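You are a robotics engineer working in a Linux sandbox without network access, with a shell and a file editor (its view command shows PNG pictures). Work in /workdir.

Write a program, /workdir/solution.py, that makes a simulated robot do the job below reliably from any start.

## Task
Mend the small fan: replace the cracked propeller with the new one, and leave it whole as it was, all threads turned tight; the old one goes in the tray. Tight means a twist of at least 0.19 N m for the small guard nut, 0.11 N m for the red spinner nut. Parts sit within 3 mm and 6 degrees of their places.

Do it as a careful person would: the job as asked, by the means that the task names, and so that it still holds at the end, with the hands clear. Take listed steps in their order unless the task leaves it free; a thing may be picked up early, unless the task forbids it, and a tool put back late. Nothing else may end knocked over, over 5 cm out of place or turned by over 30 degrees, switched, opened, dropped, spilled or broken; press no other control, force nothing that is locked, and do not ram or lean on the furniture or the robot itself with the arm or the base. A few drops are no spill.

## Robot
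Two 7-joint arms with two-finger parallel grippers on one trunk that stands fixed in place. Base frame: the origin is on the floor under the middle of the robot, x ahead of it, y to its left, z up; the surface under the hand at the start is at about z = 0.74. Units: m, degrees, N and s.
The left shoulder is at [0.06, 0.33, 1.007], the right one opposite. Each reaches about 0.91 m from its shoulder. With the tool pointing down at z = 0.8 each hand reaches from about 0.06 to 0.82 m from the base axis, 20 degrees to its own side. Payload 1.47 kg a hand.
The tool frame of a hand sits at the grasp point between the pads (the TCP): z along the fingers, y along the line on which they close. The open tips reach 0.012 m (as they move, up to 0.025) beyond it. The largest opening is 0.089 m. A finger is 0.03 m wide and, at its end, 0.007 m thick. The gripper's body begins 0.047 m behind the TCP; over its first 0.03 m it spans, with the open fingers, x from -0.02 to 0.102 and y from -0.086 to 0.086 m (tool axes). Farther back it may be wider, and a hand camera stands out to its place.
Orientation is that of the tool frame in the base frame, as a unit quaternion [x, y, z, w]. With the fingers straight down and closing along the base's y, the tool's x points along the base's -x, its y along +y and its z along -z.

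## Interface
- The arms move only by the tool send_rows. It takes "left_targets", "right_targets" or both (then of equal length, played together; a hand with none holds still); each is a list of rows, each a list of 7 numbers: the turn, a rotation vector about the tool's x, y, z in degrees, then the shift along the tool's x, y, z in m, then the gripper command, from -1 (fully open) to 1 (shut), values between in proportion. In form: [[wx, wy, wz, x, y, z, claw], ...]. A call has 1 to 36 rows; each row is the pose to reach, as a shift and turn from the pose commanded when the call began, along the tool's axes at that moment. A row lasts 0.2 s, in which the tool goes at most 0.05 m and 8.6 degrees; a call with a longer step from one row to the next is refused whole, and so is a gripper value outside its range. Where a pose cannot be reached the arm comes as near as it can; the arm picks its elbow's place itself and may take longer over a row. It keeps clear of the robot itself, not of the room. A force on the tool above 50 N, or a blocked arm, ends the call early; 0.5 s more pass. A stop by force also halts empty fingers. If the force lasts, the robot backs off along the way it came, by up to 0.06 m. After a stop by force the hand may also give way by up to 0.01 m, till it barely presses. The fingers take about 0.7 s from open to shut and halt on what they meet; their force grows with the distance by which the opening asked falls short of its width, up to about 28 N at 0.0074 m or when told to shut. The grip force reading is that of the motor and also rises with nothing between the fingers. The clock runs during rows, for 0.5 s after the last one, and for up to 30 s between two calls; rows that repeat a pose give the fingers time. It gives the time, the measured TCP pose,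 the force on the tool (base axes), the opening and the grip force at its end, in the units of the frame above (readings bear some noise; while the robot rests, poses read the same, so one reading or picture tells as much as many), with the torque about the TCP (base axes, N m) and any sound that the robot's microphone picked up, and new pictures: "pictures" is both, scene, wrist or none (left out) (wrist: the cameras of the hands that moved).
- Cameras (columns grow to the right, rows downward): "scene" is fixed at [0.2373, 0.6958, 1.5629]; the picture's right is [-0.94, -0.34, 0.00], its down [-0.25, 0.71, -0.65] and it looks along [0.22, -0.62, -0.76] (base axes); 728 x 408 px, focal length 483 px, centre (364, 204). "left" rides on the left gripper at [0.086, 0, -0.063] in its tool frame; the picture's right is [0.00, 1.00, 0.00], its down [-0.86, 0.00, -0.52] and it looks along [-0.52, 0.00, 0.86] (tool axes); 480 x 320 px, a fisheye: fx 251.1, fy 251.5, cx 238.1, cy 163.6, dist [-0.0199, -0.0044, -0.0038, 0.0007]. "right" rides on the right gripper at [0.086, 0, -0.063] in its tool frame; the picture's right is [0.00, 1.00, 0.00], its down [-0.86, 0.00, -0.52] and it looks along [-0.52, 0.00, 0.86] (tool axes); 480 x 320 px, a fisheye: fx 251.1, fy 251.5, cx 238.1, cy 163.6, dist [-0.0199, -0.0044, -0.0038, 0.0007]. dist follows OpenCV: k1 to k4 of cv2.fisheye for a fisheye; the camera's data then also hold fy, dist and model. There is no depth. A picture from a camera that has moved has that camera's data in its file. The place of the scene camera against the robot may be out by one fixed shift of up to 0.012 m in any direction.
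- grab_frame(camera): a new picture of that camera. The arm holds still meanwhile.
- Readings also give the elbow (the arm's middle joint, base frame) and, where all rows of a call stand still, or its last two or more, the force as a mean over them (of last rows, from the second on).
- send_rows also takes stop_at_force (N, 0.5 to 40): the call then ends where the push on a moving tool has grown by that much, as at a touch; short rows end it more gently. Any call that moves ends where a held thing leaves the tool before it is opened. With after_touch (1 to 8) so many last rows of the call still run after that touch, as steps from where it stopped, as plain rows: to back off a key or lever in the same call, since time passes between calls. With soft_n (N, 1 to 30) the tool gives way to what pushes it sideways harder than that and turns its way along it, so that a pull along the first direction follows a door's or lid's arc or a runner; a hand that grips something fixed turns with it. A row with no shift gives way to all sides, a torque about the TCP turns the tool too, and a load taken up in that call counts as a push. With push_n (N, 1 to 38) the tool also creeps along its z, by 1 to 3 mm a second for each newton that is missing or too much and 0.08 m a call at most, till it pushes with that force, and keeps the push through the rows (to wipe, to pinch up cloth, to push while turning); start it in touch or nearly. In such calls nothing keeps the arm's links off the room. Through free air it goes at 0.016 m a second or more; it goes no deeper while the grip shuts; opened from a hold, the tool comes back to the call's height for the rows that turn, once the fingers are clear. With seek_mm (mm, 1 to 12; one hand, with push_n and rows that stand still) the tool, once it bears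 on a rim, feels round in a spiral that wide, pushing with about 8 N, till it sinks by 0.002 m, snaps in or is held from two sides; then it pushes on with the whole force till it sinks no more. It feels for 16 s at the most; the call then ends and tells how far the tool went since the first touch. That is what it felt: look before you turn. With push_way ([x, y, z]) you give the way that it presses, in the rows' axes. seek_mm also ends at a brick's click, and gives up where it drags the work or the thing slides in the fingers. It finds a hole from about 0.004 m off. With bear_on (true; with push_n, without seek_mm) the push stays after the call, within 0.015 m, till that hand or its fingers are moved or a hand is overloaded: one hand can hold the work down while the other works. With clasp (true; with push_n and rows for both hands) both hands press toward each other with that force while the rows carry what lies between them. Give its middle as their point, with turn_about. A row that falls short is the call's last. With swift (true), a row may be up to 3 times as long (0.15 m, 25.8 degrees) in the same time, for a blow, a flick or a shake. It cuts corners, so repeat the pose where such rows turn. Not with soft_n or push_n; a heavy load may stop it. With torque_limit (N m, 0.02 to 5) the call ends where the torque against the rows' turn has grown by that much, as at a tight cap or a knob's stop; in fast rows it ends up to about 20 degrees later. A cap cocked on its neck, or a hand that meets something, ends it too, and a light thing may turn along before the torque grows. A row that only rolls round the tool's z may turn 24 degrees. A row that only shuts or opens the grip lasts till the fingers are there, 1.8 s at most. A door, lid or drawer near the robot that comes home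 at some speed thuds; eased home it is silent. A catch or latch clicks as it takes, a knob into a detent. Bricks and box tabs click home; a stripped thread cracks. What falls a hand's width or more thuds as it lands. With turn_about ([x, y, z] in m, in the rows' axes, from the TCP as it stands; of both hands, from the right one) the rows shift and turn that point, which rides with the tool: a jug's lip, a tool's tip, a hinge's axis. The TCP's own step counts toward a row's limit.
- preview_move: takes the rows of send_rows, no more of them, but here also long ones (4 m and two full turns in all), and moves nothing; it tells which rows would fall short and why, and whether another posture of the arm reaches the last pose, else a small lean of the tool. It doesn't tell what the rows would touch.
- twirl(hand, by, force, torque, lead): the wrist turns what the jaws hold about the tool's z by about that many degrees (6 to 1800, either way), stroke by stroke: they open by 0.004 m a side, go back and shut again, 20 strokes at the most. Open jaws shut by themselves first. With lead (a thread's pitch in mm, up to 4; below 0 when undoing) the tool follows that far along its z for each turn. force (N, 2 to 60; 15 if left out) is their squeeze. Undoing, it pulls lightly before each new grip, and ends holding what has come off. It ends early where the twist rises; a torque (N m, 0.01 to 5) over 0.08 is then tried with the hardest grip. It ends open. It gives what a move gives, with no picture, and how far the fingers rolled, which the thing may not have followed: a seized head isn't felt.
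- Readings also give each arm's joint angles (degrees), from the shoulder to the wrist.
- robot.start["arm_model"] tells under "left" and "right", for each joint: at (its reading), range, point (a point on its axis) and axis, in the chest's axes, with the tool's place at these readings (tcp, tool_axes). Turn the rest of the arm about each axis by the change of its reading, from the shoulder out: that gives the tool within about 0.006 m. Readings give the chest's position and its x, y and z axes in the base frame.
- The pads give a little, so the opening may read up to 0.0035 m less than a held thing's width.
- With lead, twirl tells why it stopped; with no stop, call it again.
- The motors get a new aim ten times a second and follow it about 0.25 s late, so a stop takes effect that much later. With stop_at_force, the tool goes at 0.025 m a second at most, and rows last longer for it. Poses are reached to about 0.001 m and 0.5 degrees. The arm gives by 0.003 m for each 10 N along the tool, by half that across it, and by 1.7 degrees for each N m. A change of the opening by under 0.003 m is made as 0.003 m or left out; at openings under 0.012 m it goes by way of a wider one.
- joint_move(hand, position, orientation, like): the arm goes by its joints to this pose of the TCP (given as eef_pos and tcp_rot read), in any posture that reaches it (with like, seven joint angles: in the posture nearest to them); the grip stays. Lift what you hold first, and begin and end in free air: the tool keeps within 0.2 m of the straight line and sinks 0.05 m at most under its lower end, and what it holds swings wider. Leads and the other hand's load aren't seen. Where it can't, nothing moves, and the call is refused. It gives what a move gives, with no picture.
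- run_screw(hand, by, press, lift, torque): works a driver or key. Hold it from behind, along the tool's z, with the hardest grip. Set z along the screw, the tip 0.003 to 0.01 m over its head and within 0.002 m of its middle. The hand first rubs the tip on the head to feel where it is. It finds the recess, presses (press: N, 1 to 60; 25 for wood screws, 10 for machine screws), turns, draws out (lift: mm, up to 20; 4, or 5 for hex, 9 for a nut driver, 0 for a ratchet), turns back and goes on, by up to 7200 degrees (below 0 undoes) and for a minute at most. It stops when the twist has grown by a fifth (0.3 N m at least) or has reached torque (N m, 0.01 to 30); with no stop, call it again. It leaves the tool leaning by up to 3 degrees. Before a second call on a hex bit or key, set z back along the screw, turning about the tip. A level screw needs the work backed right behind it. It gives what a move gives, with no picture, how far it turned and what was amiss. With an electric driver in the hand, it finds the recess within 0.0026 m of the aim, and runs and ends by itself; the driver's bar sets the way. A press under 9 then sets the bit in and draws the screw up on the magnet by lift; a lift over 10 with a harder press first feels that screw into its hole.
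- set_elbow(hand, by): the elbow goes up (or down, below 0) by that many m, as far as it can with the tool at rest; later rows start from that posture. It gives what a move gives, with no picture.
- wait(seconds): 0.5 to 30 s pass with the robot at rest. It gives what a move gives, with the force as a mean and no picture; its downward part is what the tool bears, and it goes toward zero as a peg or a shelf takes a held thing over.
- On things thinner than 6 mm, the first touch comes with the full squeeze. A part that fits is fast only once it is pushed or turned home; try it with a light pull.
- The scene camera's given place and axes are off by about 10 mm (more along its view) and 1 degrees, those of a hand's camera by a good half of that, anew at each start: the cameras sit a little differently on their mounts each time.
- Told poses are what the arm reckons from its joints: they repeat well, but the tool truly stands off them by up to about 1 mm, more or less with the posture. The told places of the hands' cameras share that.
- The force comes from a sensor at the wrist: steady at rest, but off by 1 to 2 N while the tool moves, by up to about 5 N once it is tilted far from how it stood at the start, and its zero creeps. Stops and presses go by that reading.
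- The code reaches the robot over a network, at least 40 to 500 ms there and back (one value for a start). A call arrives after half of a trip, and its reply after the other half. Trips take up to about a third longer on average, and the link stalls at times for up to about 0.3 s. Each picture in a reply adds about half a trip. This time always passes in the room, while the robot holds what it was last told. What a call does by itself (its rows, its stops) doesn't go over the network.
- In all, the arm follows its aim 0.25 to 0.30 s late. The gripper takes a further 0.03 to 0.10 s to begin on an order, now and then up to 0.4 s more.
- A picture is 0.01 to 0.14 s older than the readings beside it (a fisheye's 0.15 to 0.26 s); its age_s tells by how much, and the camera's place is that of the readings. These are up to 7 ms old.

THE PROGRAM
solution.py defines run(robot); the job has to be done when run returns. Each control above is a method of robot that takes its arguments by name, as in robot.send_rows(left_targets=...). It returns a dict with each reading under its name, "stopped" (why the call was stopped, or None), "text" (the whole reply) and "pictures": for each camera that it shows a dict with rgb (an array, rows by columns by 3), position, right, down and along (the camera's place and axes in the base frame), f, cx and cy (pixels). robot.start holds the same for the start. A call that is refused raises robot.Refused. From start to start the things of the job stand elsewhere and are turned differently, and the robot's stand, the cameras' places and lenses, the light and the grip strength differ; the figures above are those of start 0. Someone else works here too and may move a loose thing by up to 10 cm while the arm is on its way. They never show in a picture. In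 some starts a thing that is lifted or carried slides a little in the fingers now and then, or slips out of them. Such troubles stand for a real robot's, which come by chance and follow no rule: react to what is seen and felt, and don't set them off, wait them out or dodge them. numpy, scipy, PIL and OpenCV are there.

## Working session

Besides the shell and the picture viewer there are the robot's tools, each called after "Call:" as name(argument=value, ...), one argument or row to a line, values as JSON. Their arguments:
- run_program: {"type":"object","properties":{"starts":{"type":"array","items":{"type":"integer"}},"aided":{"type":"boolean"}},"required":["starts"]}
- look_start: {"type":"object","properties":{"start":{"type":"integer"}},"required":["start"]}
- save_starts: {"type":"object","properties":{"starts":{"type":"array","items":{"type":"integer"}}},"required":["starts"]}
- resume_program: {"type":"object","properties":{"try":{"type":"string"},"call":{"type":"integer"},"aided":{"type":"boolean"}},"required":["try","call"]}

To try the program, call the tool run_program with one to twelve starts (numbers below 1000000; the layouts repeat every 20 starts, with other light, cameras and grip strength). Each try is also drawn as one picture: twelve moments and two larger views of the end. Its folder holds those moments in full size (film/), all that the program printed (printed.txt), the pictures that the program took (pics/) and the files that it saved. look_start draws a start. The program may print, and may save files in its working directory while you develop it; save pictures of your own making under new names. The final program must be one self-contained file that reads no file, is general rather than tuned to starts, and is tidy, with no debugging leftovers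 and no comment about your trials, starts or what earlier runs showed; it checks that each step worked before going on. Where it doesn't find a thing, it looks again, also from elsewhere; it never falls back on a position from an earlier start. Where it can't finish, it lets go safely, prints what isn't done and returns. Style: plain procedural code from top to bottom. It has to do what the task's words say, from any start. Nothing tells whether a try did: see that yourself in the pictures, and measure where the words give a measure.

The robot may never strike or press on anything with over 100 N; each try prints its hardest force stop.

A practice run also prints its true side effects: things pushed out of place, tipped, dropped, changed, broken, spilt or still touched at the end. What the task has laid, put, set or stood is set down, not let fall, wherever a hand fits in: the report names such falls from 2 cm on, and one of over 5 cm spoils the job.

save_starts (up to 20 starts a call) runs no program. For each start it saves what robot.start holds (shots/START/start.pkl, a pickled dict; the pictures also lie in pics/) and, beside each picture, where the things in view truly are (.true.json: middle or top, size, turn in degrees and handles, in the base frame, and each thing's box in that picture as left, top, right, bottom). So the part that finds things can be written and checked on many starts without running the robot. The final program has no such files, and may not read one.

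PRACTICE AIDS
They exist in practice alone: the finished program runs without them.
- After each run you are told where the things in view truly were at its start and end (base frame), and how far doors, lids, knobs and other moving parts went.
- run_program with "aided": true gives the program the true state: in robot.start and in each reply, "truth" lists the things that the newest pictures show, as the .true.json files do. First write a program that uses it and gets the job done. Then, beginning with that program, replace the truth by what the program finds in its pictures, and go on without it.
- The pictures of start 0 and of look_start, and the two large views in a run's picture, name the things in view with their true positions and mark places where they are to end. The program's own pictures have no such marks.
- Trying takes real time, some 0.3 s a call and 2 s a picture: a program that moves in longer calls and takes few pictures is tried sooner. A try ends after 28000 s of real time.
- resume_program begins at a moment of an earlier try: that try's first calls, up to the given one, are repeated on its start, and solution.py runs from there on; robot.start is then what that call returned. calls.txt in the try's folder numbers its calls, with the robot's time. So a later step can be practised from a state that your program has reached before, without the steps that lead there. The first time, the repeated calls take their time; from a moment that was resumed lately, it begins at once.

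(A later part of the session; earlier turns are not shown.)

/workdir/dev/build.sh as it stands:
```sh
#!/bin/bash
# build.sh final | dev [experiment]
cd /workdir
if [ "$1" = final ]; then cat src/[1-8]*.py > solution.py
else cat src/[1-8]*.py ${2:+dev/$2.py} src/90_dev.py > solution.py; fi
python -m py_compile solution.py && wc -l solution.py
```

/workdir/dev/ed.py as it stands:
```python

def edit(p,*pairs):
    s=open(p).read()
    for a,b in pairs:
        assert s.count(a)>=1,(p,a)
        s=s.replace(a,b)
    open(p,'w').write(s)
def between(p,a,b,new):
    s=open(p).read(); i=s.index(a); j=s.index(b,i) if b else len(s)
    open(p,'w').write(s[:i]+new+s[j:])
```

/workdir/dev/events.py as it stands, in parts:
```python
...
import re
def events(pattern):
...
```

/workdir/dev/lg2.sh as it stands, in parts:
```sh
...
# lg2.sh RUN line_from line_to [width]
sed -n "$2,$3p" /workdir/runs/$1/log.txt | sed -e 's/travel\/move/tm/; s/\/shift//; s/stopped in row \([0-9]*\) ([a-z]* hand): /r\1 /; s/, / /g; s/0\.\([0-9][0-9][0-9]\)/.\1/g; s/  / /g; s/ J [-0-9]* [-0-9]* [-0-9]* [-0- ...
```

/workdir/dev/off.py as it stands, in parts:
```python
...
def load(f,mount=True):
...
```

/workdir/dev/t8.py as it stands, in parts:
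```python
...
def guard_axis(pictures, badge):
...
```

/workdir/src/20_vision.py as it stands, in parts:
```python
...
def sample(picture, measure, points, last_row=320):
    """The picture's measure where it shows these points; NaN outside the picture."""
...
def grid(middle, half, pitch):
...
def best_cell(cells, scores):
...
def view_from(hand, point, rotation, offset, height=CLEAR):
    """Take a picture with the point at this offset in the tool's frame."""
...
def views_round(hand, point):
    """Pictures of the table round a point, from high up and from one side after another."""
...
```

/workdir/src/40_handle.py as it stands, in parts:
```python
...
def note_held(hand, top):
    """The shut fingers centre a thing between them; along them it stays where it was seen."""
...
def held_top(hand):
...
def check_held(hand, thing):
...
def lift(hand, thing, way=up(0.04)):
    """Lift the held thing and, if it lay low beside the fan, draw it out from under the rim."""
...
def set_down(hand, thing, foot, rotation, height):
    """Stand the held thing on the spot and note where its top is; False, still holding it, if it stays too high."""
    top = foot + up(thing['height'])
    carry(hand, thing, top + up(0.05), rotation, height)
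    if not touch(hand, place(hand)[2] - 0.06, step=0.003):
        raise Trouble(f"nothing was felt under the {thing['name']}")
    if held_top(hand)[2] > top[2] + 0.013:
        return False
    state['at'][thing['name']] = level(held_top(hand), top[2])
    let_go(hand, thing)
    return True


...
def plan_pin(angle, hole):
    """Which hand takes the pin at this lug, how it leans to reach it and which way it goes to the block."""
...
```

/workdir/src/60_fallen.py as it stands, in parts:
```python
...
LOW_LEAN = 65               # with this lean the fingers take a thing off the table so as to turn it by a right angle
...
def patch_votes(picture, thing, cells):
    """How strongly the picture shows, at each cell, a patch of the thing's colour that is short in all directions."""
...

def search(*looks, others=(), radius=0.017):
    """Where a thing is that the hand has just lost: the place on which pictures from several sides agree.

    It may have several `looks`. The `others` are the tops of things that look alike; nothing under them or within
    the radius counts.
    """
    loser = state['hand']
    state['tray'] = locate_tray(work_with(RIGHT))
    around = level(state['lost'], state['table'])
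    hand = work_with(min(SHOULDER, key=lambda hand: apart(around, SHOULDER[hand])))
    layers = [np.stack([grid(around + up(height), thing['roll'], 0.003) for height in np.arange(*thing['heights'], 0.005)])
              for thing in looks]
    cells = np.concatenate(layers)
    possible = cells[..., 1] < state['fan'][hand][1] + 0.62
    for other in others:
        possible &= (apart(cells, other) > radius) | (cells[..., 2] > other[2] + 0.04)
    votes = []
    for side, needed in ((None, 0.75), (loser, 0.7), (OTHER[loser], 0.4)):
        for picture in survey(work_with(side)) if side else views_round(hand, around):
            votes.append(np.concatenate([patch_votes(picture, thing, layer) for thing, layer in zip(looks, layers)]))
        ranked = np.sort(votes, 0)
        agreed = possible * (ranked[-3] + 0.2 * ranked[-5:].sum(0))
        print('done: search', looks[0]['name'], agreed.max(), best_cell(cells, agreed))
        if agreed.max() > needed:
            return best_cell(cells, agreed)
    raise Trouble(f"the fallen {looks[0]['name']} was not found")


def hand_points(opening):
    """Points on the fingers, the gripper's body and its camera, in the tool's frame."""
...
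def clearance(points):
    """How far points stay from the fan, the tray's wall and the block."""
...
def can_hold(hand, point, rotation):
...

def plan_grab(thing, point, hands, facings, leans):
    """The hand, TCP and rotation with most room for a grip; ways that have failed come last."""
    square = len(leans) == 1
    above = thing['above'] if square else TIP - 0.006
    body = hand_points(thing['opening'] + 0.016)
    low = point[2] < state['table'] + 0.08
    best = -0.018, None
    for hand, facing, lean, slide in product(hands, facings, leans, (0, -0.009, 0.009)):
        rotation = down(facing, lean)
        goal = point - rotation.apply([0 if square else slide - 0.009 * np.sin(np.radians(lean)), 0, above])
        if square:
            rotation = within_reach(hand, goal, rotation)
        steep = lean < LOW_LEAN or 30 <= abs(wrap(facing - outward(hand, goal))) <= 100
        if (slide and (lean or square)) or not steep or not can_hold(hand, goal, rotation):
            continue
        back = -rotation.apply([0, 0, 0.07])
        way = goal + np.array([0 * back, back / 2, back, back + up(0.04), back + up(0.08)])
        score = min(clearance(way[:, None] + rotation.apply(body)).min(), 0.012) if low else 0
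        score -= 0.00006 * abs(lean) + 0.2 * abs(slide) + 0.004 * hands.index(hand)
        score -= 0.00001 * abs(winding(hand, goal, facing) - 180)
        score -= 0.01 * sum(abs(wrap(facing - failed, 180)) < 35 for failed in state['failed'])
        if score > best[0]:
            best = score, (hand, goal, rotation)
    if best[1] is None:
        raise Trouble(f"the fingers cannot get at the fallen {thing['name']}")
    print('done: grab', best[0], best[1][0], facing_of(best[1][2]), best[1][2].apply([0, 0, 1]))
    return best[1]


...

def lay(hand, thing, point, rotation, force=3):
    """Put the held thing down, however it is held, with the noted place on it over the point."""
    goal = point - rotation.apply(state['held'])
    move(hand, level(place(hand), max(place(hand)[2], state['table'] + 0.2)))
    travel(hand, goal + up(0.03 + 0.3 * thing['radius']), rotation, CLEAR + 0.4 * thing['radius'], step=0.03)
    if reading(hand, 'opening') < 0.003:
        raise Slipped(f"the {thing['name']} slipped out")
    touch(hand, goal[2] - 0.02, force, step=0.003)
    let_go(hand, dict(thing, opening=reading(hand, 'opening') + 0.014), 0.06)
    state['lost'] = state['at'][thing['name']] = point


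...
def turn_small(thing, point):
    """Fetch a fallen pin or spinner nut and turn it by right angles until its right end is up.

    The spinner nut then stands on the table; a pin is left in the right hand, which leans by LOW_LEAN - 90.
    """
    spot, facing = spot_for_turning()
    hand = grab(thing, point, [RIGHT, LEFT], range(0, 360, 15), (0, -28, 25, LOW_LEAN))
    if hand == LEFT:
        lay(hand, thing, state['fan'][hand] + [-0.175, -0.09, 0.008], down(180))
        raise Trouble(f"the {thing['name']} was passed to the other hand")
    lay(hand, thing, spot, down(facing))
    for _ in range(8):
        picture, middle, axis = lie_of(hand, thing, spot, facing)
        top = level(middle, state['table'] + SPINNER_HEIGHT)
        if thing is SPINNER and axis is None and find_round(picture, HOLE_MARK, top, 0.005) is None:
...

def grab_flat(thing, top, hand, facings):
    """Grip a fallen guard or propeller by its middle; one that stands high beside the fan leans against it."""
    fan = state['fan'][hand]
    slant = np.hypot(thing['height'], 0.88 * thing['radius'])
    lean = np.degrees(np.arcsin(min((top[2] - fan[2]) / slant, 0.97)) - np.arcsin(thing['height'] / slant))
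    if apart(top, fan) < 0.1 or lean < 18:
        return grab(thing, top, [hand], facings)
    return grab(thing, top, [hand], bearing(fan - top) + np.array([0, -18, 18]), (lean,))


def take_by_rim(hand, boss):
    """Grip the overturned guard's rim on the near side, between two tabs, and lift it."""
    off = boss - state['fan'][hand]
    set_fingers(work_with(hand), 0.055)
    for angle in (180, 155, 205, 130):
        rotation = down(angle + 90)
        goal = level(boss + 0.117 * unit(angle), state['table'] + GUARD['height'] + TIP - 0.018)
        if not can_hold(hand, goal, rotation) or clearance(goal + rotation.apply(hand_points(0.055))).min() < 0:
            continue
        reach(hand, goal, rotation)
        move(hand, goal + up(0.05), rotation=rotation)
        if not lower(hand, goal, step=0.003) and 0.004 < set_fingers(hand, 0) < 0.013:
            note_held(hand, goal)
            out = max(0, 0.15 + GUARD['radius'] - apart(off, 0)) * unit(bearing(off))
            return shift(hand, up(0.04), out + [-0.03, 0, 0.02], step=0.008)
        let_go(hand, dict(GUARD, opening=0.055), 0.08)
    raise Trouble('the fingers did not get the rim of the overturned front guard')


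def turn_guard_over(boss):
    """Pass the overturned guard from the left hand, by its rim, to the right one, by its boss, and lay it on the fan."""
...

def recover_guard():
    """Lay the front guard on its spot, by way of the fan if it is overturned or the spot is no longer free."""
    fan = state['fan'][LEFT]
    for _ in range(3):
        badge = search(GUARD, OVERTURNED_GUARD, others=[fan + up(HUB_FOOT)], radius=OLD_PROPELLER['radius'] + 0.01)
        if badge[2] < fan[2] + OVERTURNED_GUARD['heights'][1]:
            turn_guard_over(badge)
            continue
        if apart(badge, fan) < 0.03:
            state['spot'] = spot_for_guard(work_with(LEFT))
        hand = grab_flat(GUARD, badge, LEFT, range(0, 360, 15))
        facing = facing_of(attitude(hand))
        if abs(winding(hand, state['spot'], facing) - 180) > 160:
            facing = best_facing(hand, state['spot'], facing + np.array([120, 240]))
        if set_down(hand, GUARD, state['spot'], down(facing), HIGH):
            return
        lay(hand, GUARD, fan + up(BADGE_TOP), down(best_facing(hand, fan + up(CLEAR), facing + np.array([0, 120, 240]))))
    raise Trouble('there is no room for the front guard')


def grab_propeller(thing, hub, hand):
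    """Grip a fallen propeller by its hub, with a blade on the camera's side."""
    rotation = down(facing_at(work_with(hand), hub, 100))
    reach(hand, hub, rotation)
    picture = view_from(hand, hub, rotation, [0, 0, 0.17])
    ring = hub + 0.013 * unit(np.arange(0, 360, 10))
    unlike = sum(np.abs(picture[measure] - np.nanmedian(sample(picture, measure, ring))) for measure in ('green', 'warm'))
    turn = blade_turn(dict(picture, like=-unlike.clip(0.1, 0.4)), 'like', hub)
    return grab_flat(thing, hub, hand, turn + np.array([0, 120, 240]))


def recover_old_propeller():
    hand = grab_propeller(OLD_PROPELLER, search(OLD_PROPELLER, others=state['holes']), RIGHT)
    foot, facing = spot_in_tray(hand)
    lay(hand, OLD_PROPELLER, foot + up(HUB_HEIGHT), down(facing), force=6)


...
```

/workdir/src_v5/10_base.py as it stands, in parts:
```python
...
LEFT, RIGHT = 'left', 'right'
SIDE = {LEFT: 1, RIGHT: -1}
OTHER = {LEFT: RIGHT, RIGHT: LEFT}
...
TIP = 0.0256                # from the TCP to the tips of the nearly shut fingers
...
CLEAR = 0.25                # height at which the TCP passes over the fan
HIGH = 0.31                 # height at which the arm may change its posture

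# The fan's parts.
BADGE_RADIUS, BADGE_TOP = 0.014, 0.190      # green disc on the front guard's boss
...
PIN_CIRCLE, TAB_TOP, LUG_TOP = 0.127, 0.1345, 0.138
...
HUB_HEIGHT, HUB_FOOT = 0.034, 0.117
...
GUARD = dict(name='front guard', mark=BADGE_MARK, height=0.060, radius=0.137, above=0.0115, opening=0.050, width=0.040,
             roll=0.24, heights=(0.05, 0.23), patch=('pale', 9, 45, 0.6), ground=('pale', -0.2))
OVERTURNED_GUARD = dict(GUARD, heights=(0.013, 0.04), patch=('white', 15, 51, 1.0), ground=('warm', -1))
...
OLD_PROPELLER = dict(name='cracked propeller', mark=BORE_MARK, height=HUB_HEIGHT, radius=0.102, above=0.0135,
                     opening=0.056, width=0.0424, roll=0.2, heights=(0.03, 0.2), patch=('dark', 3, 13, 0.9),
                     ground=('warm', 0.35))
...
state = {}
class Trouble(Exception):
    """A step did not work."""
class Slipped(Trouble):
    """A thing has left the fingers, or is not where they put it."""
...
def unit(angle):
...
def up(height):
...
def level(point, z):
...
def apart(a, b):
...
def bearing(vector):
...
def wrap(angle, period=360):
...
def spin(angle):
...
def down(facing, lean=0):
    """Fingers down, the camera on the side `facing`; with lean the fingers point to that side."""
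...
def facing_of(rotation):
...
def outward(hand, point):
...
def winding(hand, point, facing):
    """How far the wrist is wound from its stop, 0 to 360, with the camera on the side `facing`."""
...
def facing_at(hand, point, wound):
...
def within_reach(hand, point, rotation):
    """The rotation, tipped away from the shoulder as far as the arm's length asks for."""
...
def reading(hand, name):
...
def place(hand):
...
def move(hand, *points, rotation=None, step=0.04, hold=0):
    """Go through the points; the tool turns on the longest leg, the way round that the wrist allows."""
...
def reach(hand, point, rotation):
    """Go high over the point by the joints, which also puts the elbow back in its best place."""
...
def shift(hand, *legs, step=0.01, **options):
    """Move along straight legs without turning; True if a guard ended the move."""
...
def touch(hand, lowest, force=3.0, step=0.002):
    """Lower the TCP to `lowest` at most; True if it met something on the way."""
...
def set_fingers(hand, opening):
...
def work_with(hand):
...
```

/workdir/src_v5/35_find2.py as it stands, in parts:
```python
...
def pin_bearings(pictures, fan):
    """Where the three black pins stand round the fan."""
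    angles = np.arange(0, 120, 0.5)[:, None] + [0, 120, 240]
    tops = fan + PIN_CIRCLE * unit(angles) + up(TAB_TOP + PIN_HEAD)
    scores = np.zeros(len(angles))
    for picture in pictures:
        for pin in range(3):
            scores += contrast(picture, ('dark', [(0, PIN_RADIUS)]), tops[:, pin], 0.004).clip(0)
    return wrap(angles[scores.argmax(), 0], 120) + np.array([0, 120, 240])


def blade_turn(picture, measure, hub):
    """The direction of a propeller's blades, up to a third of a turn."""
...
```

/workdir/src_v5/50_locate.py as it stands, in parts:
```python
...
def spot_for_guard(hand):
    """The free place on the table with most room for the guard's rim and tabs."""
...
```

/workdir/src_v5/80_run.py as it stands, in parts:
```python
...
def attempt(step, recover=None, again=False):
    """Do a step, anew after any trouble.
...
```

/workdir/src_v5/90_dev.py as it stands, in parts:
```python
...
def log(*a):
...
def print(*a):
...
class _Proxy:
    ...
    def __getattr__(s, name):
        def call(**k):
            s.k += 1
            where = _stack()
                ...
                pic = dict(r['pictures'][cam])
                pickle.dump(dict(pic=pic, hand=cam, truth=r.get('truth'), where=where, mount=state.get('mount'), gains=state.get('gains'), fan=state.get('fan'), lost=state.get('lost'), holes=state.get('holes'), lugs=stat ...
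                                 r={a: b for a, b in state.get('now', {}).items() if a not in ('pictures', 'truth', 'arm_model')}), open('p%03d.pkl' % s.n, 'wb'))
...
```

View /workdir/v.png

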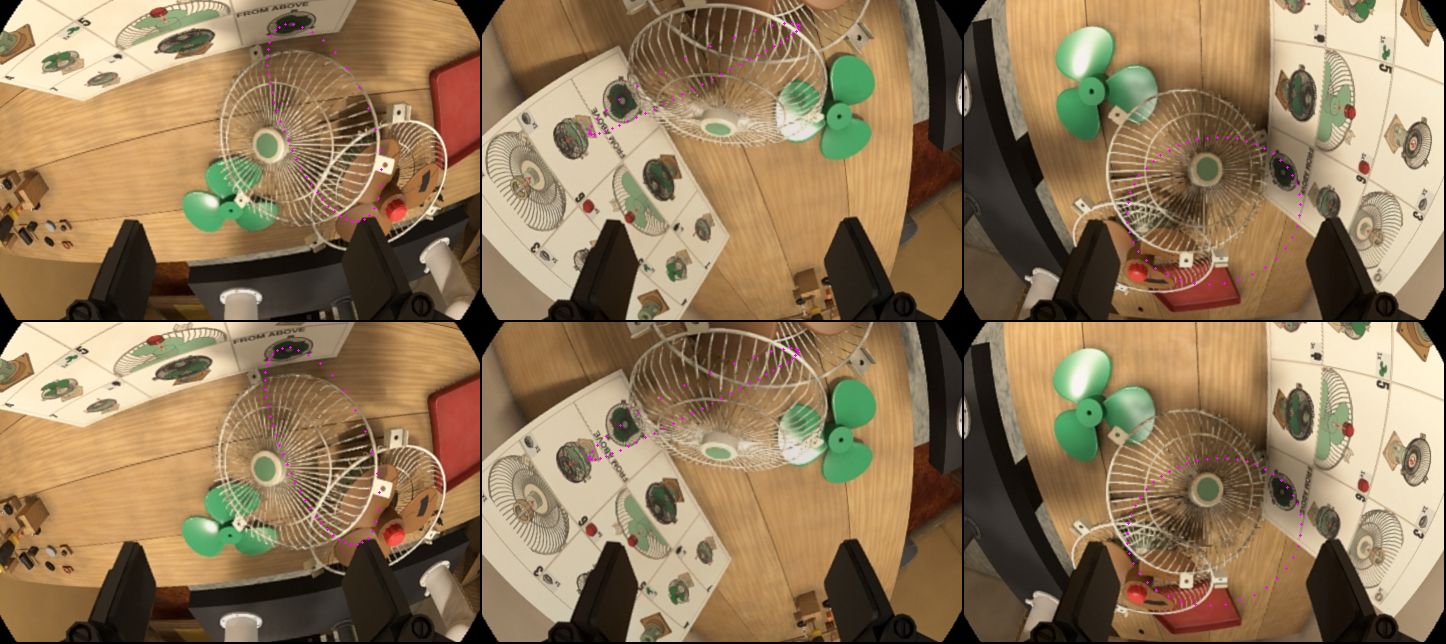

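```bash
cd /workdir; python - <<'E'
import sys; sys.path.insert(0,'dev')
from ed import *
between('dev/t8.py','def guard_axis','ims=[]','''def guard_axis(pictures, badge):
    tilts = grid(np.zeros(3), 66, 1.5)
    tilts = Rotation.from_rotvec(tilts[apart(tilts, 0) < 66], degrees=True)
    rings = np.array([0.119, 0.133])[:, None, None] * unit(np.arange(0, 360, 8)) - up(0.0575)
    rings = badge + np.einsum('nij,rkj->rnki', tilts.as_matrix(), rings)
    scores = 0
    for picture in pictures:
        ridges = cv2.morphologyEx(picture['white'], cv2.MORPH_TOPHAT, np.ones((9, 9), np.uint8)).clip(0, CL)
        ridges = cv2.GaussianBlur(cv2.dilate(ridges, np.ones((3, 3))), (0, 0), 1.5)
        rim, beyond = sample(dict(picture, ridges=ridges), 'ridges', rings)
        scores += np.nansum(rim - beyond, 1)/45
    k=scores.argmax(); n=tilts[k].apply([0,0,1]); far=np.linalg.norm(tilts.as_rotvec(degrees=True)-tilts[k].as_rotvec(degrees=True),axis=1)>12
    return np.degrees(np.arccos(n[2])), bearing(n), scores[k]/len(pictures), scores[far].max()/len(pictures), rings[0,k]
CL=float(sys.argv[1])
''')
E
for c in 0.8 0.45; do python dev/t8.py $c | awk '{printf "%s:%s/%s(%s,%s) ", $1,$3,$5,$14,$16}'; echo; echo; done
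```

```text
109:50/50.3(0.20,0.11) 109:53/52.8(0.14,0.09) 109:47/47.4(0.15,0.11) 109:44/43.3(0.17,0.10) 109:42/41.7(0.19,0.11) 109:40/38.7(0.16,0.12) 109:19/18.1(0.24,0.10) 109:19/19.5(0.28,0.09) 109:3/1.5(0.24,0.11) 109:2/2.1(0.21,0.10) 109:2/1.5(0.23,0.12) 112:44/43.9(0.15,0.10) 112:44/43.9(0.16,0.11) 112:45/43.9(0.17,0.11) 112:49/43.7(0.17,0.13) 112:50/43.7(0.15,0.12) 112:50/51.8(0.16,0.12) 112:52/53.5(0.16,0.11) 112:57/57.1(0.15,0.11) 112:57/57.9(0.14,0.11) 113:2/2.1(0.17,0.11) 113:0/0.0(0.21,0.08) 113:0/0.0(0.22,0.09) 113:0/3.4(0.17,0.10) 113:3/3.4(0.20,0.15) 113:0/6.0(0.11,0.05) 113:0/6.2(0.11,0.05) 113:0/6.2(0.11,0.05) 113:0/6.2(0.11,0.05) 113:0/6.2(0.11,0.05) 114:33/33.7(0.23,0.10) 115:2/3.4(0.20,0.13) 115:0/3.0(0.20,0.12) 115:4/3.4(0.26,0.09) 115:37/39.3(0.14,0.08) 115:38/39.0(0.17,0.10) 115:39/39.0(0.14,0.08) 116:33/33.1(0.19,0.10) 116:46/46.6(0.16,0.11) 116:52/52.2(0.18,0.10) 116:2/3.4(0.23,0.14) 116:40/36.9(0.15,0.10) 116:40/36.3(0.14,0.09) 116:40/39.1(0.14,0.09) 116:40/39.1(0.13,0.08) 116:3/2.1(0.21,0.13) 116:43/35.1(0.14,0.10) 116:3/3.4(0.20,0.14) 116:35/36.5(0.17,0.09) 116:35/36.5(0.16,0.10) 116:3/4.7(0.20,0.14) 

109:50/50.3(0.14,0.08) 109:53/53.3(0.11,0.07) 109:47/48.4(0.11,0.07) 109:44/43.3(0.12,0.07) 109:42/41.7(0.14,0.08) 109:40/39.6(0.12,0.08) 109:19/18.1(0.20,0.08) 109:19/19.5(0.22,0.07) 109:3/1.5(0.18,0.08) 109:2/1.5(0.16,0.08) 109:2/1.5(0.17,0.08) 112:44/43.7(0.11,0.08) 112:44/45.2(0.12,0.08) 112:45/43.7(0.12,0.07) 112:49/45.1(0.12,0.08) 112:50/50.6(0.11,0.08) 112:50/51.5(0.11,0.08) 112:52/53.5(0.12,0.08) 112:57/57.1(0.10,0.08) 112:57/54.6(0.10,0.08) 113:2/2.1(0.14,0.08) 113:0/0.0(0.19,0.07) 113:0/0.0(0.19,0.08) 113:0/0.0(0.13,0.07) 113:3/3.0(0.16,0.11) 113:0/4.5(0.11,0.05) 113:0/4.7(0.10,0.04) 113:0/6.2(0.10,0.04) 113:0/4.7(0.10,0.05) 113:0/6.2(0.10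,0.04) 114:33/33.7(0.15,0.07) 115:2/4.2(0.16,0.10) 115:0/3.0(0.15,0.09) 115:4/3.4(0.21,0.07) 115:37/37.8(0.12,0.07) 115:38/39.0(0.13,0.08) 115:39/39.0(0.12,0.07) 116:33/33.1(0.13,0.07) 116:46/46.2(0.12,0.08) 116:52/51.7(0.13,0.07) 116:2/2.1(0.17,0.10) 116:40/40.2(0.11,0.07) 116:40/38.3(0.11,0.06) 116:40/39.1(0.11,0.06) 116:40/39.1(0.10,0.06) 116:3/2.1(0.16,0.09) 116:43/35.1(0.10,0.07) 116:3/2.1(0.15,0.09) 116:35/36.5(0.13,0.07) 116:35/36.1(0.12,0.07) 116:3/2.1(0.15,0.08) 
Traceback (most recent call last):
  File "/workdir/dev/t8.py", line 35, in <module>
    tile([i[1] for i in ims],3,'v.png')
    ~~~~^^^^^^^^^^^^^^^^^^^^^^^^^^^^^^^
  File "/workdir/dev/off.py", line 14, in tile
    H=max(i.shape[0] for i in ims);W=max(i.shape[1] for i in ims)
ValueError: max() iterable argument is empty
Traceback (most recent call last):
  File "/workdir/dev/t8.py", line 35, in <module>
    tile([i[1] for i in ims],3,'v.png')
    ~~~~^^^^^^^^^^^^^^^^^^^^^^^^^^^^^^^
  File "/workdir/dev/off.py", line 14, in tile
    H=max(i.shape[0] for i in ims);W=max(i.shape[1] for i in ims)
ValueError: max() iterable argument is empty
```

```bash
cd /workdir; python - <<'E'
import sys; sys.path.insert(0,'dev')
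from ed import *
between('src/60_fallen.py','def plan_grab','def lay(','''def plan_grab(thing, grips):
    """Of these grips (hand, TCP, rotation, drawback) the one with most room; ways that have failed come last."""
    body = hand_points(thing['opening'] + 0.016)
    best = -0.018, None
    for hand, goal, rotation, drawback in grips:
        if not can_hold(hand, goal, rotation):
            continue
        back = -rotation.apply([0, 0, 0.07])
        way = goal + np.array([0 * back, back / 2, back, back + up(0.04), back + up(0.08)])
        score = min(clearance(way[:, None] + rotation.apply(body)).min(), 0.012) if goal[2] < state['table'] + 0.095 else 0
        score -= drawback + 0.00001 * abs(winding(hand, goal, facing_of(rotation)) - 180)
        score -= 0.01 * sum(abs(wrap(facing_of(rotation) - failed, 180)) < 35 for failed in state['failed'])
        if score > best[0]:
            best = score, (hand, goal, rotation)
    if best[1] is None:
        raise Trouble(f"the fingers cannot get at the fallen {thing['name']}")
    print('done: grab', best[0], best[1][0], facing_of(best[1][2]), best[1][2].apply([0, 0, 1]))
    return best[1]


def grips_on_small(point):
    """Ways to take a pin or the spinner nut with the fingertips."""
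    ways = (0, 0), (0, -0.009), (0, 0.009), (-28, 0), (25, 0), (LOW_LEAN, 0)
    for hand, facing, (lean, slide) in product((RIGHT, LEFT), range(0, 360, 15), ways):
        rotation = down(facing, lean)
        goal = point - rotation.apply([slide - 0.009 * np.sin(np.radians(lean)), 0, TIP - 0.006])
        if lean < LOW_LEAN or 30 <= abs(wrap(facing - outward(hand, goal))) <= 100:
            yield hand, goal, rotation, 0.00006 * abs(lean) + 0.2 * abs(slide) + 0.004 * (hand == LEFT)


def grips_on_flat(hand, thing, top, tilt, turn):
    """Ways to take a tilted guard or propeller by its middle, a third of a turn apart."""
    goal = top + tilt.apply(up(thing['above']))
    return [(hand, goal, within_reach(hand, goal, tilt * down(turn + third)), 0) for third in THIRDS]


def grab(thing, point, grips):
    """Grip a fallen thing in the best of these ways and lift it; returns the hand."""
    hand, goal, rotation = plan_grab(thing, grips)
    back = -rotation.apply([0, 0, 0.07])
    set_fingers(work_with(hand), thing['opening'] + 0.016)
    reach(hand, goal + back, down(facing_of(rotation)))
    move(hand, goal + back + up(0.08), rotation=rotation)
    if not shift(hand, goal + back - place(hand), step=0.005, stop_at_force=4):
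        if shift(hand, goal - place(hand), step=0.003, stop_at_force=3):
            shift(hand, up(0.0015))
    if np.linalg.norm(place(hand) - goal) > 0.011 or not 0.004 < set_fingers(hand, 0) < thing['width'] + 0.014:
        state['failed'].append(facing_of(rotation))
        set_fingers(hand, thing['opening'] + 0.016)
        shift(hand, back, up(0.08))
        raise Trouble(f"the fingers did not get the fallen {thing['name']}")
    state['failed'].clear()
    note_held(hand, point)
    lift(hand, thing, back)
    return hand


''')
between('src/60_fallen.py','def grab_flat','def take_by_rim','''def guard_pose(pictures, badge):
    """The fallen guard's tilt, by the best fit to its bright rim, and the direction of its tabs before that tilt."""
    tilts = grid(np.zeros(3), 66, 1.5)
    tilts = Rotation.from_rotvec(tilts[apart(tilts, 0) < 66], degrees=True)
    rings = np.array([0.119, 0.133])[:, None, None] * unit(np.arange(0, 360, 8)) - up(0.0575)
    rings = badge + np.einsum('nij,rkj->rnki', tilts.as_matrix(), rings)
    scores = 0
    for picture in pictures:
        ridges = cv2.morphologyEx(picture['white'], cv2.MORPH_TOPHAT, np.ones((9, 9), np.uint8)).clip(0, 0.45)
        ridges = cv2.GaussianBlur(cv2.dilate(ridges, np.ones((3, 3))), (0, 0), 1.5)
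        rim, beyond = sample(dict(picture, ridges=ridges), 'ridges', rings)
        scores += np.nansum(rim - beyond, 1)
    tilt = tilts[scores.argmax()]
    tabs = badge + tilt.apply(0.13 * unit(np.arange(360)) - up(BADGE_TOP - TAB_TOP))
    white = np.array([sample(picture, 'white', tabs) for picture in pictures])
    white = np.nansum((white - np.maximum(np.roll(white, 10, 1), np.roll(white, -10, 1))).clip(-0.2, 0.4), 0)
    return tilt, sum(np.roll(white, by) for by in range(-3, 4)).reshape(3, -1).sum(0).argmax()


''')
between('src/60_fallen.py','def recover_guard','def recover_old_propeller','''def recover_guard():
    """Lay the front guard on its spot, by way of the fan if it is overturned or the spot is no longer free."""
    fan, rotation = state['fan'][LEFT], down(state['lugs'][0] + 300)
    for _ in range(3):
        badge = search(GUARD, OVERTURNED_GUARD, others=[fan + up(HUB_FOOT)], radius=OLD_PROPELLER['radius'] + 0.01)
        if badge[2] < fan[2] + OVERTURNED_GUARD['heights'][1]:
            turn_guard_over(badge)
            continue
        if apart(badge, fan) < 0.03:
            state['spot'] = spot_for_guard(work_with(LEFT))
        tilt, tabs = guard_pose(list(views_round(work_with(LEFT), badge)), badge)
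        grab(GUARD, badge, grips_on_flat(LEFT, GUARD, badge, tilt, tabs + 300))
        if set_down(LEFT, GUARD, state['spot'], rotation, HIGH):
            return
        lay(LEFT, GUARD, fan + up(BADGE_TOP), rotation)
    raise Trouble('there is no room for the front guard')


def grab_propeller(thing, hub, hand):
    """Grip a fallen propeller, a blade on the camera's side; one that stands high beside the fan leans against it."""
    rotation = down(facing_at(work_with(hand), hub, 100))
    reach(hand, hub, rotation)
    picture = view_from(hand, hub, rotation, [0, 0, 0.17])
    ring = hub + 0.013 * unit(np.arange(0, 360, 10))
    unlike = sum(np.abs(picture[measure] - np.nanmedian(sample(picture, measure, ring))) for measure in ('green', 'warm'))
    turn = blade_turn(dict(picture, like=-unlike.clip(0.1, 0.4)), 'like', hub)
    off, slant = hub - state['fan'][hand], np.hypot(HUB_HEIGHT, 0.88 * thing['radius'])
    lean = np.degrees(np.arcsin(min(off[2] / slant, 0.97)) - np.arcsin(HUB_HEIGHT / slant))
    tilt = Rotation.from_rotvec(unit(bearing(off) + 90) * lean * (apart(off, 0) > 0.1 and lean > 18), degrees=True)
    return grab(thing, hub, grips_on_flat(hand, thing, hub, tilt, turn))


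''')
edit('src/60_fallen.py',("grab(thing, point, [RIGHT, LEFT], range(0, 360, 15), (0, -28, 25, LOW_LEAN))","grab(thing, point, grips_on_small(point))"))
edit('src/10_base.py',("HIGH = 0.31                 # height at which the arm may change its posture\n","HIGH = 0.31                 # height at which the arm may change its posture\nTHIRDS = np.array([0, 120, 240])\n"))
import glob
for f in glob.glob('src/[2-8]*.py'):
    s=open(f).read(); open(f,'w').write(s.replace('np.array([0, 120, 240])','THIRDS').replace('[:, None] + [0, 120, 240]','[:, None] + THIRDS'))
E
cat > dev/t8.py <<'E'
import sys; sys.path.insert(0,'/workdir/dev')
from off import *
from events import events
ims=[]; out=[]
for e in events('033*'):
    if 'guard' not in e['name'] or e['true'] is None or e['tilt']>90: continue
    P=[load(f) for f in e['files'][:6]]; fan=state['fan']['left']
    c=level(state['fan']['right'],.74)+e['true']
    cells=np.stack([grid(level(c,.74+h),.05,.003) for h in np.arange(.05,.23,.005)])
    v=np.sort([patch_votes(p,GUARD,cells) for p in P],0); a=v[-3]+.2*v[-5:].sum(0); b=best_cell(cells,a)
    if a.max()<.7: continue
    tilt,tab=guard_pose(P,b); t=[t for p in P for t in p['d']['truth'] if 'front guard' in t['name']][0]
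    R=tilt*spin(tab)
    errs=[wrap(bearing((R*spin(k)).apply([0,-1,0]))-t['yaw']) for k in (0,120,240)]
    out.append('%s:%d/%.0f' %(e['run'][-3:],e['tilt'],min(errs,key=abs)))
print(' '.join(out))
E
python dev/t8.py
```

```text
109:50/1 109:53/0 109:47/1 109:44/1 109:42/0 109:40/-1 109:19/1 109:19/-0 109:3/-0 109:2/-0 109:2/-0 112:44/0 112:44/1 112:45/0 112:49/-2 112:50/1 112:50/1 112:52/-1 112:57/-0 112:57/-1 113:2/-0 113:0/0 113:0/1 113:0/0 113:3/-1 113:0/1 113:0/-0 113:0/1 113:0/-0 113:0/1 114:33/-0 115:2/0 115:0/-0 115:4/0 115:37/0 115:38/-0 115:39/-0 116:33/-0 116:46/1 116:52/1 116:2/-0 116:40/1 116:40/-0 116:40/-0 116:40/-0 116:3/0 116:43/1 116:3/-1 116:35/1 116:35/0 116:3/0
```

```bash
cd /workdir; grep -E "^(LOST|SEARCH)|PRINT" runs/033_start114/log.txt | cut -c1-140 | sed -n 1,22p; n=$(grep -n "^LOST" runs/033_start114/log.txt | sed -n 2p | cut -d: -f1); sed -n "$((n-14)),${n}p" runs/033_start114/log.txt | sed -e 's/travel\/move/tm/; s/\/shift//; s/, / /g; s/ J [-0-9]* [-0-9]* [-0-9]* [-0-9]*//' | cut -c1-190;  grep -E "^(LOST|SEARCH)|PRINT" runs/033_start113/log.txt | cut -c1-140 | tail -22 | head -14
```

```text
PRINT t=227.6 the held thing slipped out; trying again
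LOST front guard [-0.0378, 0.2558, 0.2689]
PRINT t=266.2 done: search front guard 1.0120999813079834 [0.3782, 0.093, 0.8637]
SEARCH front guard true [-0.061, 0.2008, 0.101] tilt 33 err [-0.0158, 0.013, -0.0073]
PRINT t=266.2 done: grab -0.0027 left -52.2656 [0.4071, -0.5261, -0.7466]
PRINT t=304.6 the front guard slipped out; trying again
LOST front guard [0.0024, -0.0011, 0.2777]
PRINT t=336.4 done: search front guard 0.3181000053882599 [0.4634, 0.0761, 0.7517]
PRINT t=351.6 done: search front guard 0.37389999628067017 [0.4694, 0.0701, 0.7517]
PRINT t=373.6 done: search front guard 0.37389999628067017 [0.4694, 0.0701, 0.7517]
SEARCH front guard true [-0.061, 0.5128, 0.03] tilt 0 err None
PRINT t=373.6 not found; trying again
LOST front guard [0.0024, -0.0011, 0.2777]
PRINT t=401.4 done: search front guard 0.28139999508857727 [0.4694, 0.0761, 0.7567]
PRINT t=421.0 done: search front guard 0.32019999623298645 [0.6974, -0.0049, 0.8737]
PRINT t=434.9 done: search front guard 0.34040001034736633 [0.4724, 0.0821, 0.7617]
SEARCH front guard true [-0.061, 0.5128, 0.03] tilt 0 err None
PRINT t=434.9 not found; trying again
LOST front guard [0.0024, -0.0011, 0.2777]
PRINT t=466.2 done: search front guard 0.2912999987602234 [0.4694, 0.0821, 0.7517]
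PRINT t=480.1 done: search front guard 0.3725000023841858 [0.3824, 0.1001, 0.7517]
PRINT t=501.5 done: search front guard 0.3758000135421753 [0.3824, 0.1001, 0.7567]
#157 t271.5 L recover_guard/grab_flat/grab/reach joint_move p [0.3449 0.1354 1.0487] fac -52.5 tilt 0.1 F [0.1 0.3 -0.2] Tz -0.01 w 0.0655 
#158 t273.6 L recover_guard/grab_flat/grab/move  p [0.3448 0.1364 1.004] fac -52.1 tilt 41.7 F [-0.1 1.9 -0.2] Tz -0.12 w 0.0655 
#159 t277.4 L recover_guard/grab_flat/grab  p [0.345 0.1359 0.9246] fac -52.1 tilt 41.6 F [-0.2 1.8 -0.5] Tz -0.1 w 0.0655 
#160 t283.2 L recover_guard/grab_flat/grab  p [0.3726 0.1002 0.8753] fac -52.1 tilt 41.6 F [-0.2 1.9 -0.6] Tz -0.11 w 0.0655 ['stopped in row 24 (left hand): TOUCH']
#161 t284.1 L recover_guard/grab_flat/grab  p [0.3727 0.1004 0.8765] fac -52.1 tilt 41.6 F [0.0 1.9 -0.3] Tz -0.13 w 0.0655 
#162 t285.9 L recover_guard/grab_flat/grab/set_fingers  p [0.373 0.1005 0.8779] fac -52.2 tilt 41.9 F [-1.6 2.8 3.3] Tz -0.11 w 0.0396 
#163 t288.6 L recover_guard/grab_flat/grab/lift  p [0.3445 0.137 0.9289] fac -52.2 tilt 41.7 F [0.1 1.7 -2.1] Tz -0.13 w 0.0396 
#164 t291.9 L recover_guard/set_down/carry/tm  p [0.3812 0.3883 1.049] fac -52.1 tilt 0.3 F [0.3 0.1 -1.4] Tz -0.01 w 0.0396 
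#165 t294.4 L recover_guard/set_down/carry/tm  p [0.3819 0.3879 0.8647] fac -52.1 tilt 0.4 F [0.3 0.2 -1.9] Tz -0.01 w 0.0396 
#166 t296.9 L recover_guard/set_down/touch  p [0.3827 0.3879 0.8454] fac -52.1 tilt 0.4 F [0.3 0.2 -0.3] Tz -0.01 w 0.0 ['stopped in row 9 (left hand): TOUCH']
#167 t298.2 L recover_guard/lay/move  p [0.3817 0.3886 0.9384] fac -52.0 tilt 0.3 F [0.3 0.2 -0.2] Tz -0.01 w 0.0 
#168 t303.5 L recover_guard/lay/tm  p [0.4541 -0.1233 1.0432] fac -52.5 tilt 0.3 F [0.4 0.2 -0.5] Tz -0.01 w 0.0 
#169 t304.6 L recover_guard/lay/tm  p [0.4574 -0.1219 1.0165] fac -52.5 tilt 0.3 F [0.2 0.3 -0.1] Tz -0.01 w 0.0 
PRINT t=304.6 the front guard slipped out; trying again
LOST front guard [0.0024 -0.0011 0.2777]
PRINT t=1647.1 done: search front guard 0.40790000557899475 [0.7225, 0.134, 0.8435]
PRINT t=1659.9 done: search front guard 0.40790000557899475 [0.7225, 0.134, 0.8435]
SEARCH front guard true [0.0112, 0.2612, 0.03] tilt 0 err [0.2065, -0.108, 0.0435]
PRINT t=1659.9 the fingers cannot get at the fallen front guard; trying again
LOST front guard [0.0017, 0.0002, 0.2681]
PRINT t=1695.9 done: search front guard 0.3370000123977661 [0.7225, 0.134, 0.8485]
PRINT t=1710.3 done: search front guard 0.3474000096321106 [0.7285, 0.137, 0.8385]
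PRINT t=1728.2 done: search front guard 0.3961000144481659 [0.7255, 0.134, 0.8485]
SEARCH front guard true [0.0112, 0.2612, 0.03] tilt 0 err None
PRINT t=1728.2 not found; trying again
LOST front guard [0.0017, 0.0002, 0.2681]
PRINT t=1761.6 done: search front guard 0.36739999055862427 [0.7225, 0.134, 0.8485]
PRINT t=1777.5 done: search front guard 0.4113999903202057 [0.7225, 0.131, 0.8435]
PRINT t=1791.7 done: search front guard 0.4113999903202057 [0.7225, 0.131, 0.8435]
```

```bash
cd /workdir; python - <<'E'
import sys; sys.path.insert(0,'dev')
from ed import *
edit('src/60_fallen.py',
("def search(*looks, others=(), radius=0.017):","def search(*looks, others=(), radius=0.017, middle=None, least=0.4):"),
("""    It may have several `looks`. The `others` are the tops of things that look alike; nothing under them or within
    the radius counts.
""","""    It may have several `looks`, and may lie round another `middle` than where it was lost. The `others` are the
    tops of things that look alike; nothing under them or within the radius counts.
"""),
("""    layers = [np.stack([grid(around + up(height), thing['roll'], 0.003) for height in np.arange(*thing['heights'], 0.005)])
              for thing in looks]
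""","""    area = grid(around if middle is None else middle, looks[0]['roll'], 0.003)
    layers = [np.stack([area + up(height) for height in np.arange(*thing['heights'], 0.005)]) for thing in looks]
"""),
("(OTHER[loser], 0.4)","(OTHER[loser], least)"),
("radius=OLD_PROPELLER['radius'] + 0.01)","radius=OLD_PROPELLER['radius'] + 0.01,\n                       middle=fan + [0, 0.25, 0], least=0.62)"),
("""    if reading(hand, 'opening') < 0.003:
        raise Slipped(f"the {thing['name']} slipped out")
    touch(hand, goal[2] - 0.02""","""    if reading(hand, 'opening') < 0.003:
        raise Slipped(f"the {thing['name']} slipped out")
    touch(hand, goal[2] - 0.02"""))
edit('src/10_base.py',("roll=0.24, heights=(0.05, 0.23)","roll=0.37, heights=(0.05, 0.23)"))
edit('src/40_handle.py',("""    if held_top(hand)[2] > top[2] + 0.013:
""","""    if held_top(hand)[2] > top[2] + 0.013:
        check_held(hand, thing)
"""))
edit('src/90_dev.py',("lost=state.get('lost'),","lost=state.get('lost'), spot=state.get('spot'), at=state.get('at'), pins=state.get('pins'), blades=state.get('blades'),"))
E
cat > dev/x9.py <<'E'

def restore(robot, pattern):
    import pickle, glob
    for f in sorted(glob.glob('/workdir/runs/' + pattern + '/p*.pkl')):
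        d = pickle.load(open(f, 'rb'))
        if d.get('lost') is not None and min(np.linalg.norm(d['lost'] - robot.start[h + '_eef_pos']) for h in SIDE) < .002: break
    else: raise Exception('no match')
    state.clear()
    hand = min(SIDE, key=lambda h: np.linalg.norm(d['lost'] - robot.start[h + '_eef_pos']))
    state.update(robot=robot, now=robot.start, hand=hand, table=d['table'], fan=d['fan'], at=d.get('at') or {}, failed=[], holes=d['holes'], lugs=d['lugs'], tray=d['tray'], blades=d.get('blades'),
                 opening={LEFT: .05, RIGHT: .05}, mount=d['mount'], gains=d.get('gains') or {LEFT: np.ones(3), RIGHT: np.ones(3)}, lost=d['lost'], spot=d.get('spot'))
    state['pins'] = d.get('pins') or [plan_pin(angle, hole) for angle, hole in zip(state['lugs'], state['holes'])]
def snap(name):
    r = state['robot'].r.grab_frame(camera='scene')
    cv2.imwrite(name + '.png', r['pictures']['scene']['rgb'][..., ::-1])
    log('TRUTH', name, [(t['centre'], t['tilt'], t['yaw']) for t in r.get('truth') or [] if 'front guard' in t['name']])
_set_down = set_down
def set_down(*a):
    snap('held'); r = _set_down(*a); snap('down'); return r
def experiment(robot):
    restore(robot, '033*')
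    if state['spot'] is None: state['spot'] = spot_for_guard(LEFT)
    attempt(recover_guard, recover_guard)
    attempt(fit_guard, recover_guard, again=True)
E
dev/build.sh dev x9; for r in 109 112 114 116; do grep -n wait runs/033_start$r/calls.txt | head -2 | cut -c1-50; done; ls runs/033_start112 | head -20 | tr '\n' ' '
```

```text
1772 solution.py
134:134 253.3 s wait
137:137 233.0 s wait
137:137 230.2 s wait
237:237 396.5 s wait
436:436 800.7 s wait
calls.txt film film.png log.txt p001.pkl p002.pkl p003.pkl p004.pkl p005.pkl p006.pkl p007.pkl p008.pkl p009.pkl p010.pkl p011.pkl p012.pkl p013.pkl p014.pkl p015.pkl p016.pkl 
```

Call:
resume_program(
  try="033_start112",
  call=137,
  aided=true,
)

```text
start 112: the program ran to its end; ended at 390 s after 84 calls; force stops 0; side effects: none; picture: runs/034_start112/film.png
truly, at the start (base frame, m): new propeller middle [0.543, 0.301, 0.757], turned -147.0 degrees; small front guard middle [0.565, -0.02, 0.9], turned -90.0 degrees; small rear guard middle [0.565, -0.02, 0.855], turned -90.0 degrees; small guard nut middle [0.555, -0.02, 0.842], turned -90.0 degrees; red spinner nut middle [0.555, -0.02, 0.9], turned -90.0 degrees; black guard pin middle [0.682, -0.02, 0.876], turned -90.0 degrees; black guard pin middle [0.491, 0.09, 0.876], turned -90.0 degrees; black guard pin middle [0.491, -0.13, 0.876], turned -90.0 degrees; cracked propeller middle [0.555, -0.03, 0.874], turned -90.0 degrees; guard scrap top [0.601, -0.266, 0.744], turned -62.0 degrees
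truly, at the end (base frame, m): new propeller middle [0.543, 0.301, 0.757], turned -147.0 degrees; small front guard middle [0.565, -0.021, 0.9], turned -90.0 degrees; small rear guard middle [0.565, -0.02, 0.855], turned -90.0 degrees; red spinner nut middle [0.555, -0.02, 0.9], turned -90.0 degrees; black guard pin middle [0.394, -0.204, 0.757], turned -180.0 degrees; black guard pin middle [0.395, -0.236, 0.757], turned -121.0 degrees; black guard pin middle [0.395, -0.267, 0.757], turned -60.0 degrees; cracked propeller middle [0.555, -0.03, 0.874], turned -90.0 degrees; guard scrap top [0.601, -0.266, 0.744], turned -62.0 degrees; tray middle [0.601, -0.266, 0.755], turned -62.0 degrees; leaflet middle [0.867, 0.16, 0.873], turned -90.0 degrees
```

Call:
resume_program(
  try="033_start109",
  call=134,
  aided=true,
)

```text
start 109: the program ran to its end; ended at 469 s after 111 calls; force stops 0; side effects: none; picture: runs/035_start109/film.png
truly, at the start (base frame, m): new propeller middle [0.377, 0.289, 0.757], turned 108.0 degrees; small front guard middle [0.465, -0.07, 0.9], turned -90.0 degrees; small rear guard middle [0.465, -0.07, 0.855], turned -90.0 degrees; red spinner nut middle [0.455, -0.07, 0.9], turned -90.0 degrees; black guard pin middle [0.582, -0.07, 0.876], turned -90.0 degrees; black guard pin middle [0.391, 0.04, 0.876], turned -90.0 degrees; black guard pin middle [0.392, -0.18, 0.876], turned -90.0 degrees; cracked propeller middle [0.455, -0.08, 0.874], turned -90.0 degrees; guard scrap top [0.526, -0.342, 0.744], turned -58.0 degrees
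truly, at the end (base frame, m): new propeller middle [0.377, 0.289, 0.757], turned 108.0 degrees; small front guard middle [0.465, -0.07, 0.9], turned -90.0 degrees; small rear guard middle [0.465, -0.07, 0.855], turned -90.0 degrees; red spinner nut middle [0.455, -0.07, 0.9], turned -90.0 degrees; black guard pin middle [0.296, -0.252, 0.757], turned -180.0 degrees; black guard pin middle [0.295, -0.286, 0.757], turned -120.0 degrees; black guard pin middle [0.295, -0.317, 0.757], turned -60.0 degrees; cracked propeller middle [0.455, -0.08, 0.874], turned -90.0 degrees; guard scrap top [0.526, -0.342, 0.744], turned -58.0 degrees; tray middle [0.526, -0.342, 0.755], turned -58.0 degrees; leaflet middle [0.735, 0.217, 0.873], turned -82.0 degrees
```

```bash
cd /workdir; for r in 034_start112 035_start109; do echo == $r; grep -E "^(LOST|SEARCH|TRUTH)|PRINT|grab |grab/set_f|grab/lift|set_down/touch" runs/$r/log.txt | sed -e 's/travel\/move/tm/; s/\/shift//; s/, / /g; s/ J [-0-9]* [-0-9]* [-0-9]* [-0-9]*//' | cut -c1-170; done
```

```text
== 034_start112
PRINT t=281.1 done: search front guard 0.8583999872207642 [0.5714 0.1454 0.8643]
PRINT t=306.8 done: grab -0.0004 left -56.2648 [-0.0711 -0.6876 -0.7226]
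#40 t308.5 L recover_guard/grab/set_fingers  p [0.5106 0.2493 1.049] fac 119.9 tilt 0.1 F [0.4 -0.1 -0.6] Tz -0.01 w 0.0657 
#45 t325.6 L recover_guard/grab/set_fingers  p [0.5719 0.154 0.8728] fac -56.5 tilt 43.7 F [0.9 -0.1 -0.2] Tz -0.01 w 0.0396 
#46 t328.3 L recover_guard/grab/lift  p [0.5775 0.2024 0.9231] fac -56.4 tilt 43.6 F [0.1 0.0 -2.1] Tz -0.02 w 0.0396 
TRUTH held [([0.583 0.176 0.891] 44 -71.0)]
#49 t339.9 L recover_guard/set_down/set_down/touch  p [0.4528 0.5274 0.8113] fac -60.5 tilt 0.3 F [0.2 -0.2 0.0] Tz 0.02 w 0.0396 ['stopped in row 19 (left hand): TOUCH']
TRUTH down [([0.462 0.529 0.77] 0 -91.0)]
PRINT t=390.0 done: guard proud by -0.0001
== 035_start109
PRINT t=305.9 done: search front guard 0.786899983882904 [0.5084 0.0781 0.8688]
PRINT t=333.8 done: grab -0.0004 left -66.5007 [-0.32 -0.7085 -0.629]
#40 t335.9 L recover_guard/grab/set_fingers  p [0.4657 0.1899 1.0488] fac 110.5 tilt 0.2 F [-0.5 0.6 0.2] Tz 0.0 w 0.066 
#45 t354.5 L recover_guard/grab/set_fingers  p [0.5117 0.0863 0.8759] fac -66.9 tilt 51.0 F [-0.5 0.8 0.2] Tz 0.09 w 0.0396 
#46 t357.4 L recover_guard/grab/lift  p [0.5343 0.1358 0.9204] fac -66.7 tilt 50.7 F [-0.7 0.6 -1.1] Tz 0.09 w 0.0396 
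TRUTH held [([0.532 0.104 0.89] 50 -71.0)]
#49 t369.2 L recover_guard/set_down/set_down/touch  p [0.4942 0.4653 0.8119] fac -59.7 tilt 0.2 F [-0.3 0.7 0.2] Tz 0.0 w 0.0396 ['stopped in row 18 (left hand): TOUCH']
TRUTH down [([0.506 0.464 0.77] 0 -89.0)]
PRINT t=469.3 done: guard proud by -0.0001
```

```bash
cd /workdir; dev/build.sh dev x6
```

```text
1801 solution.py
```

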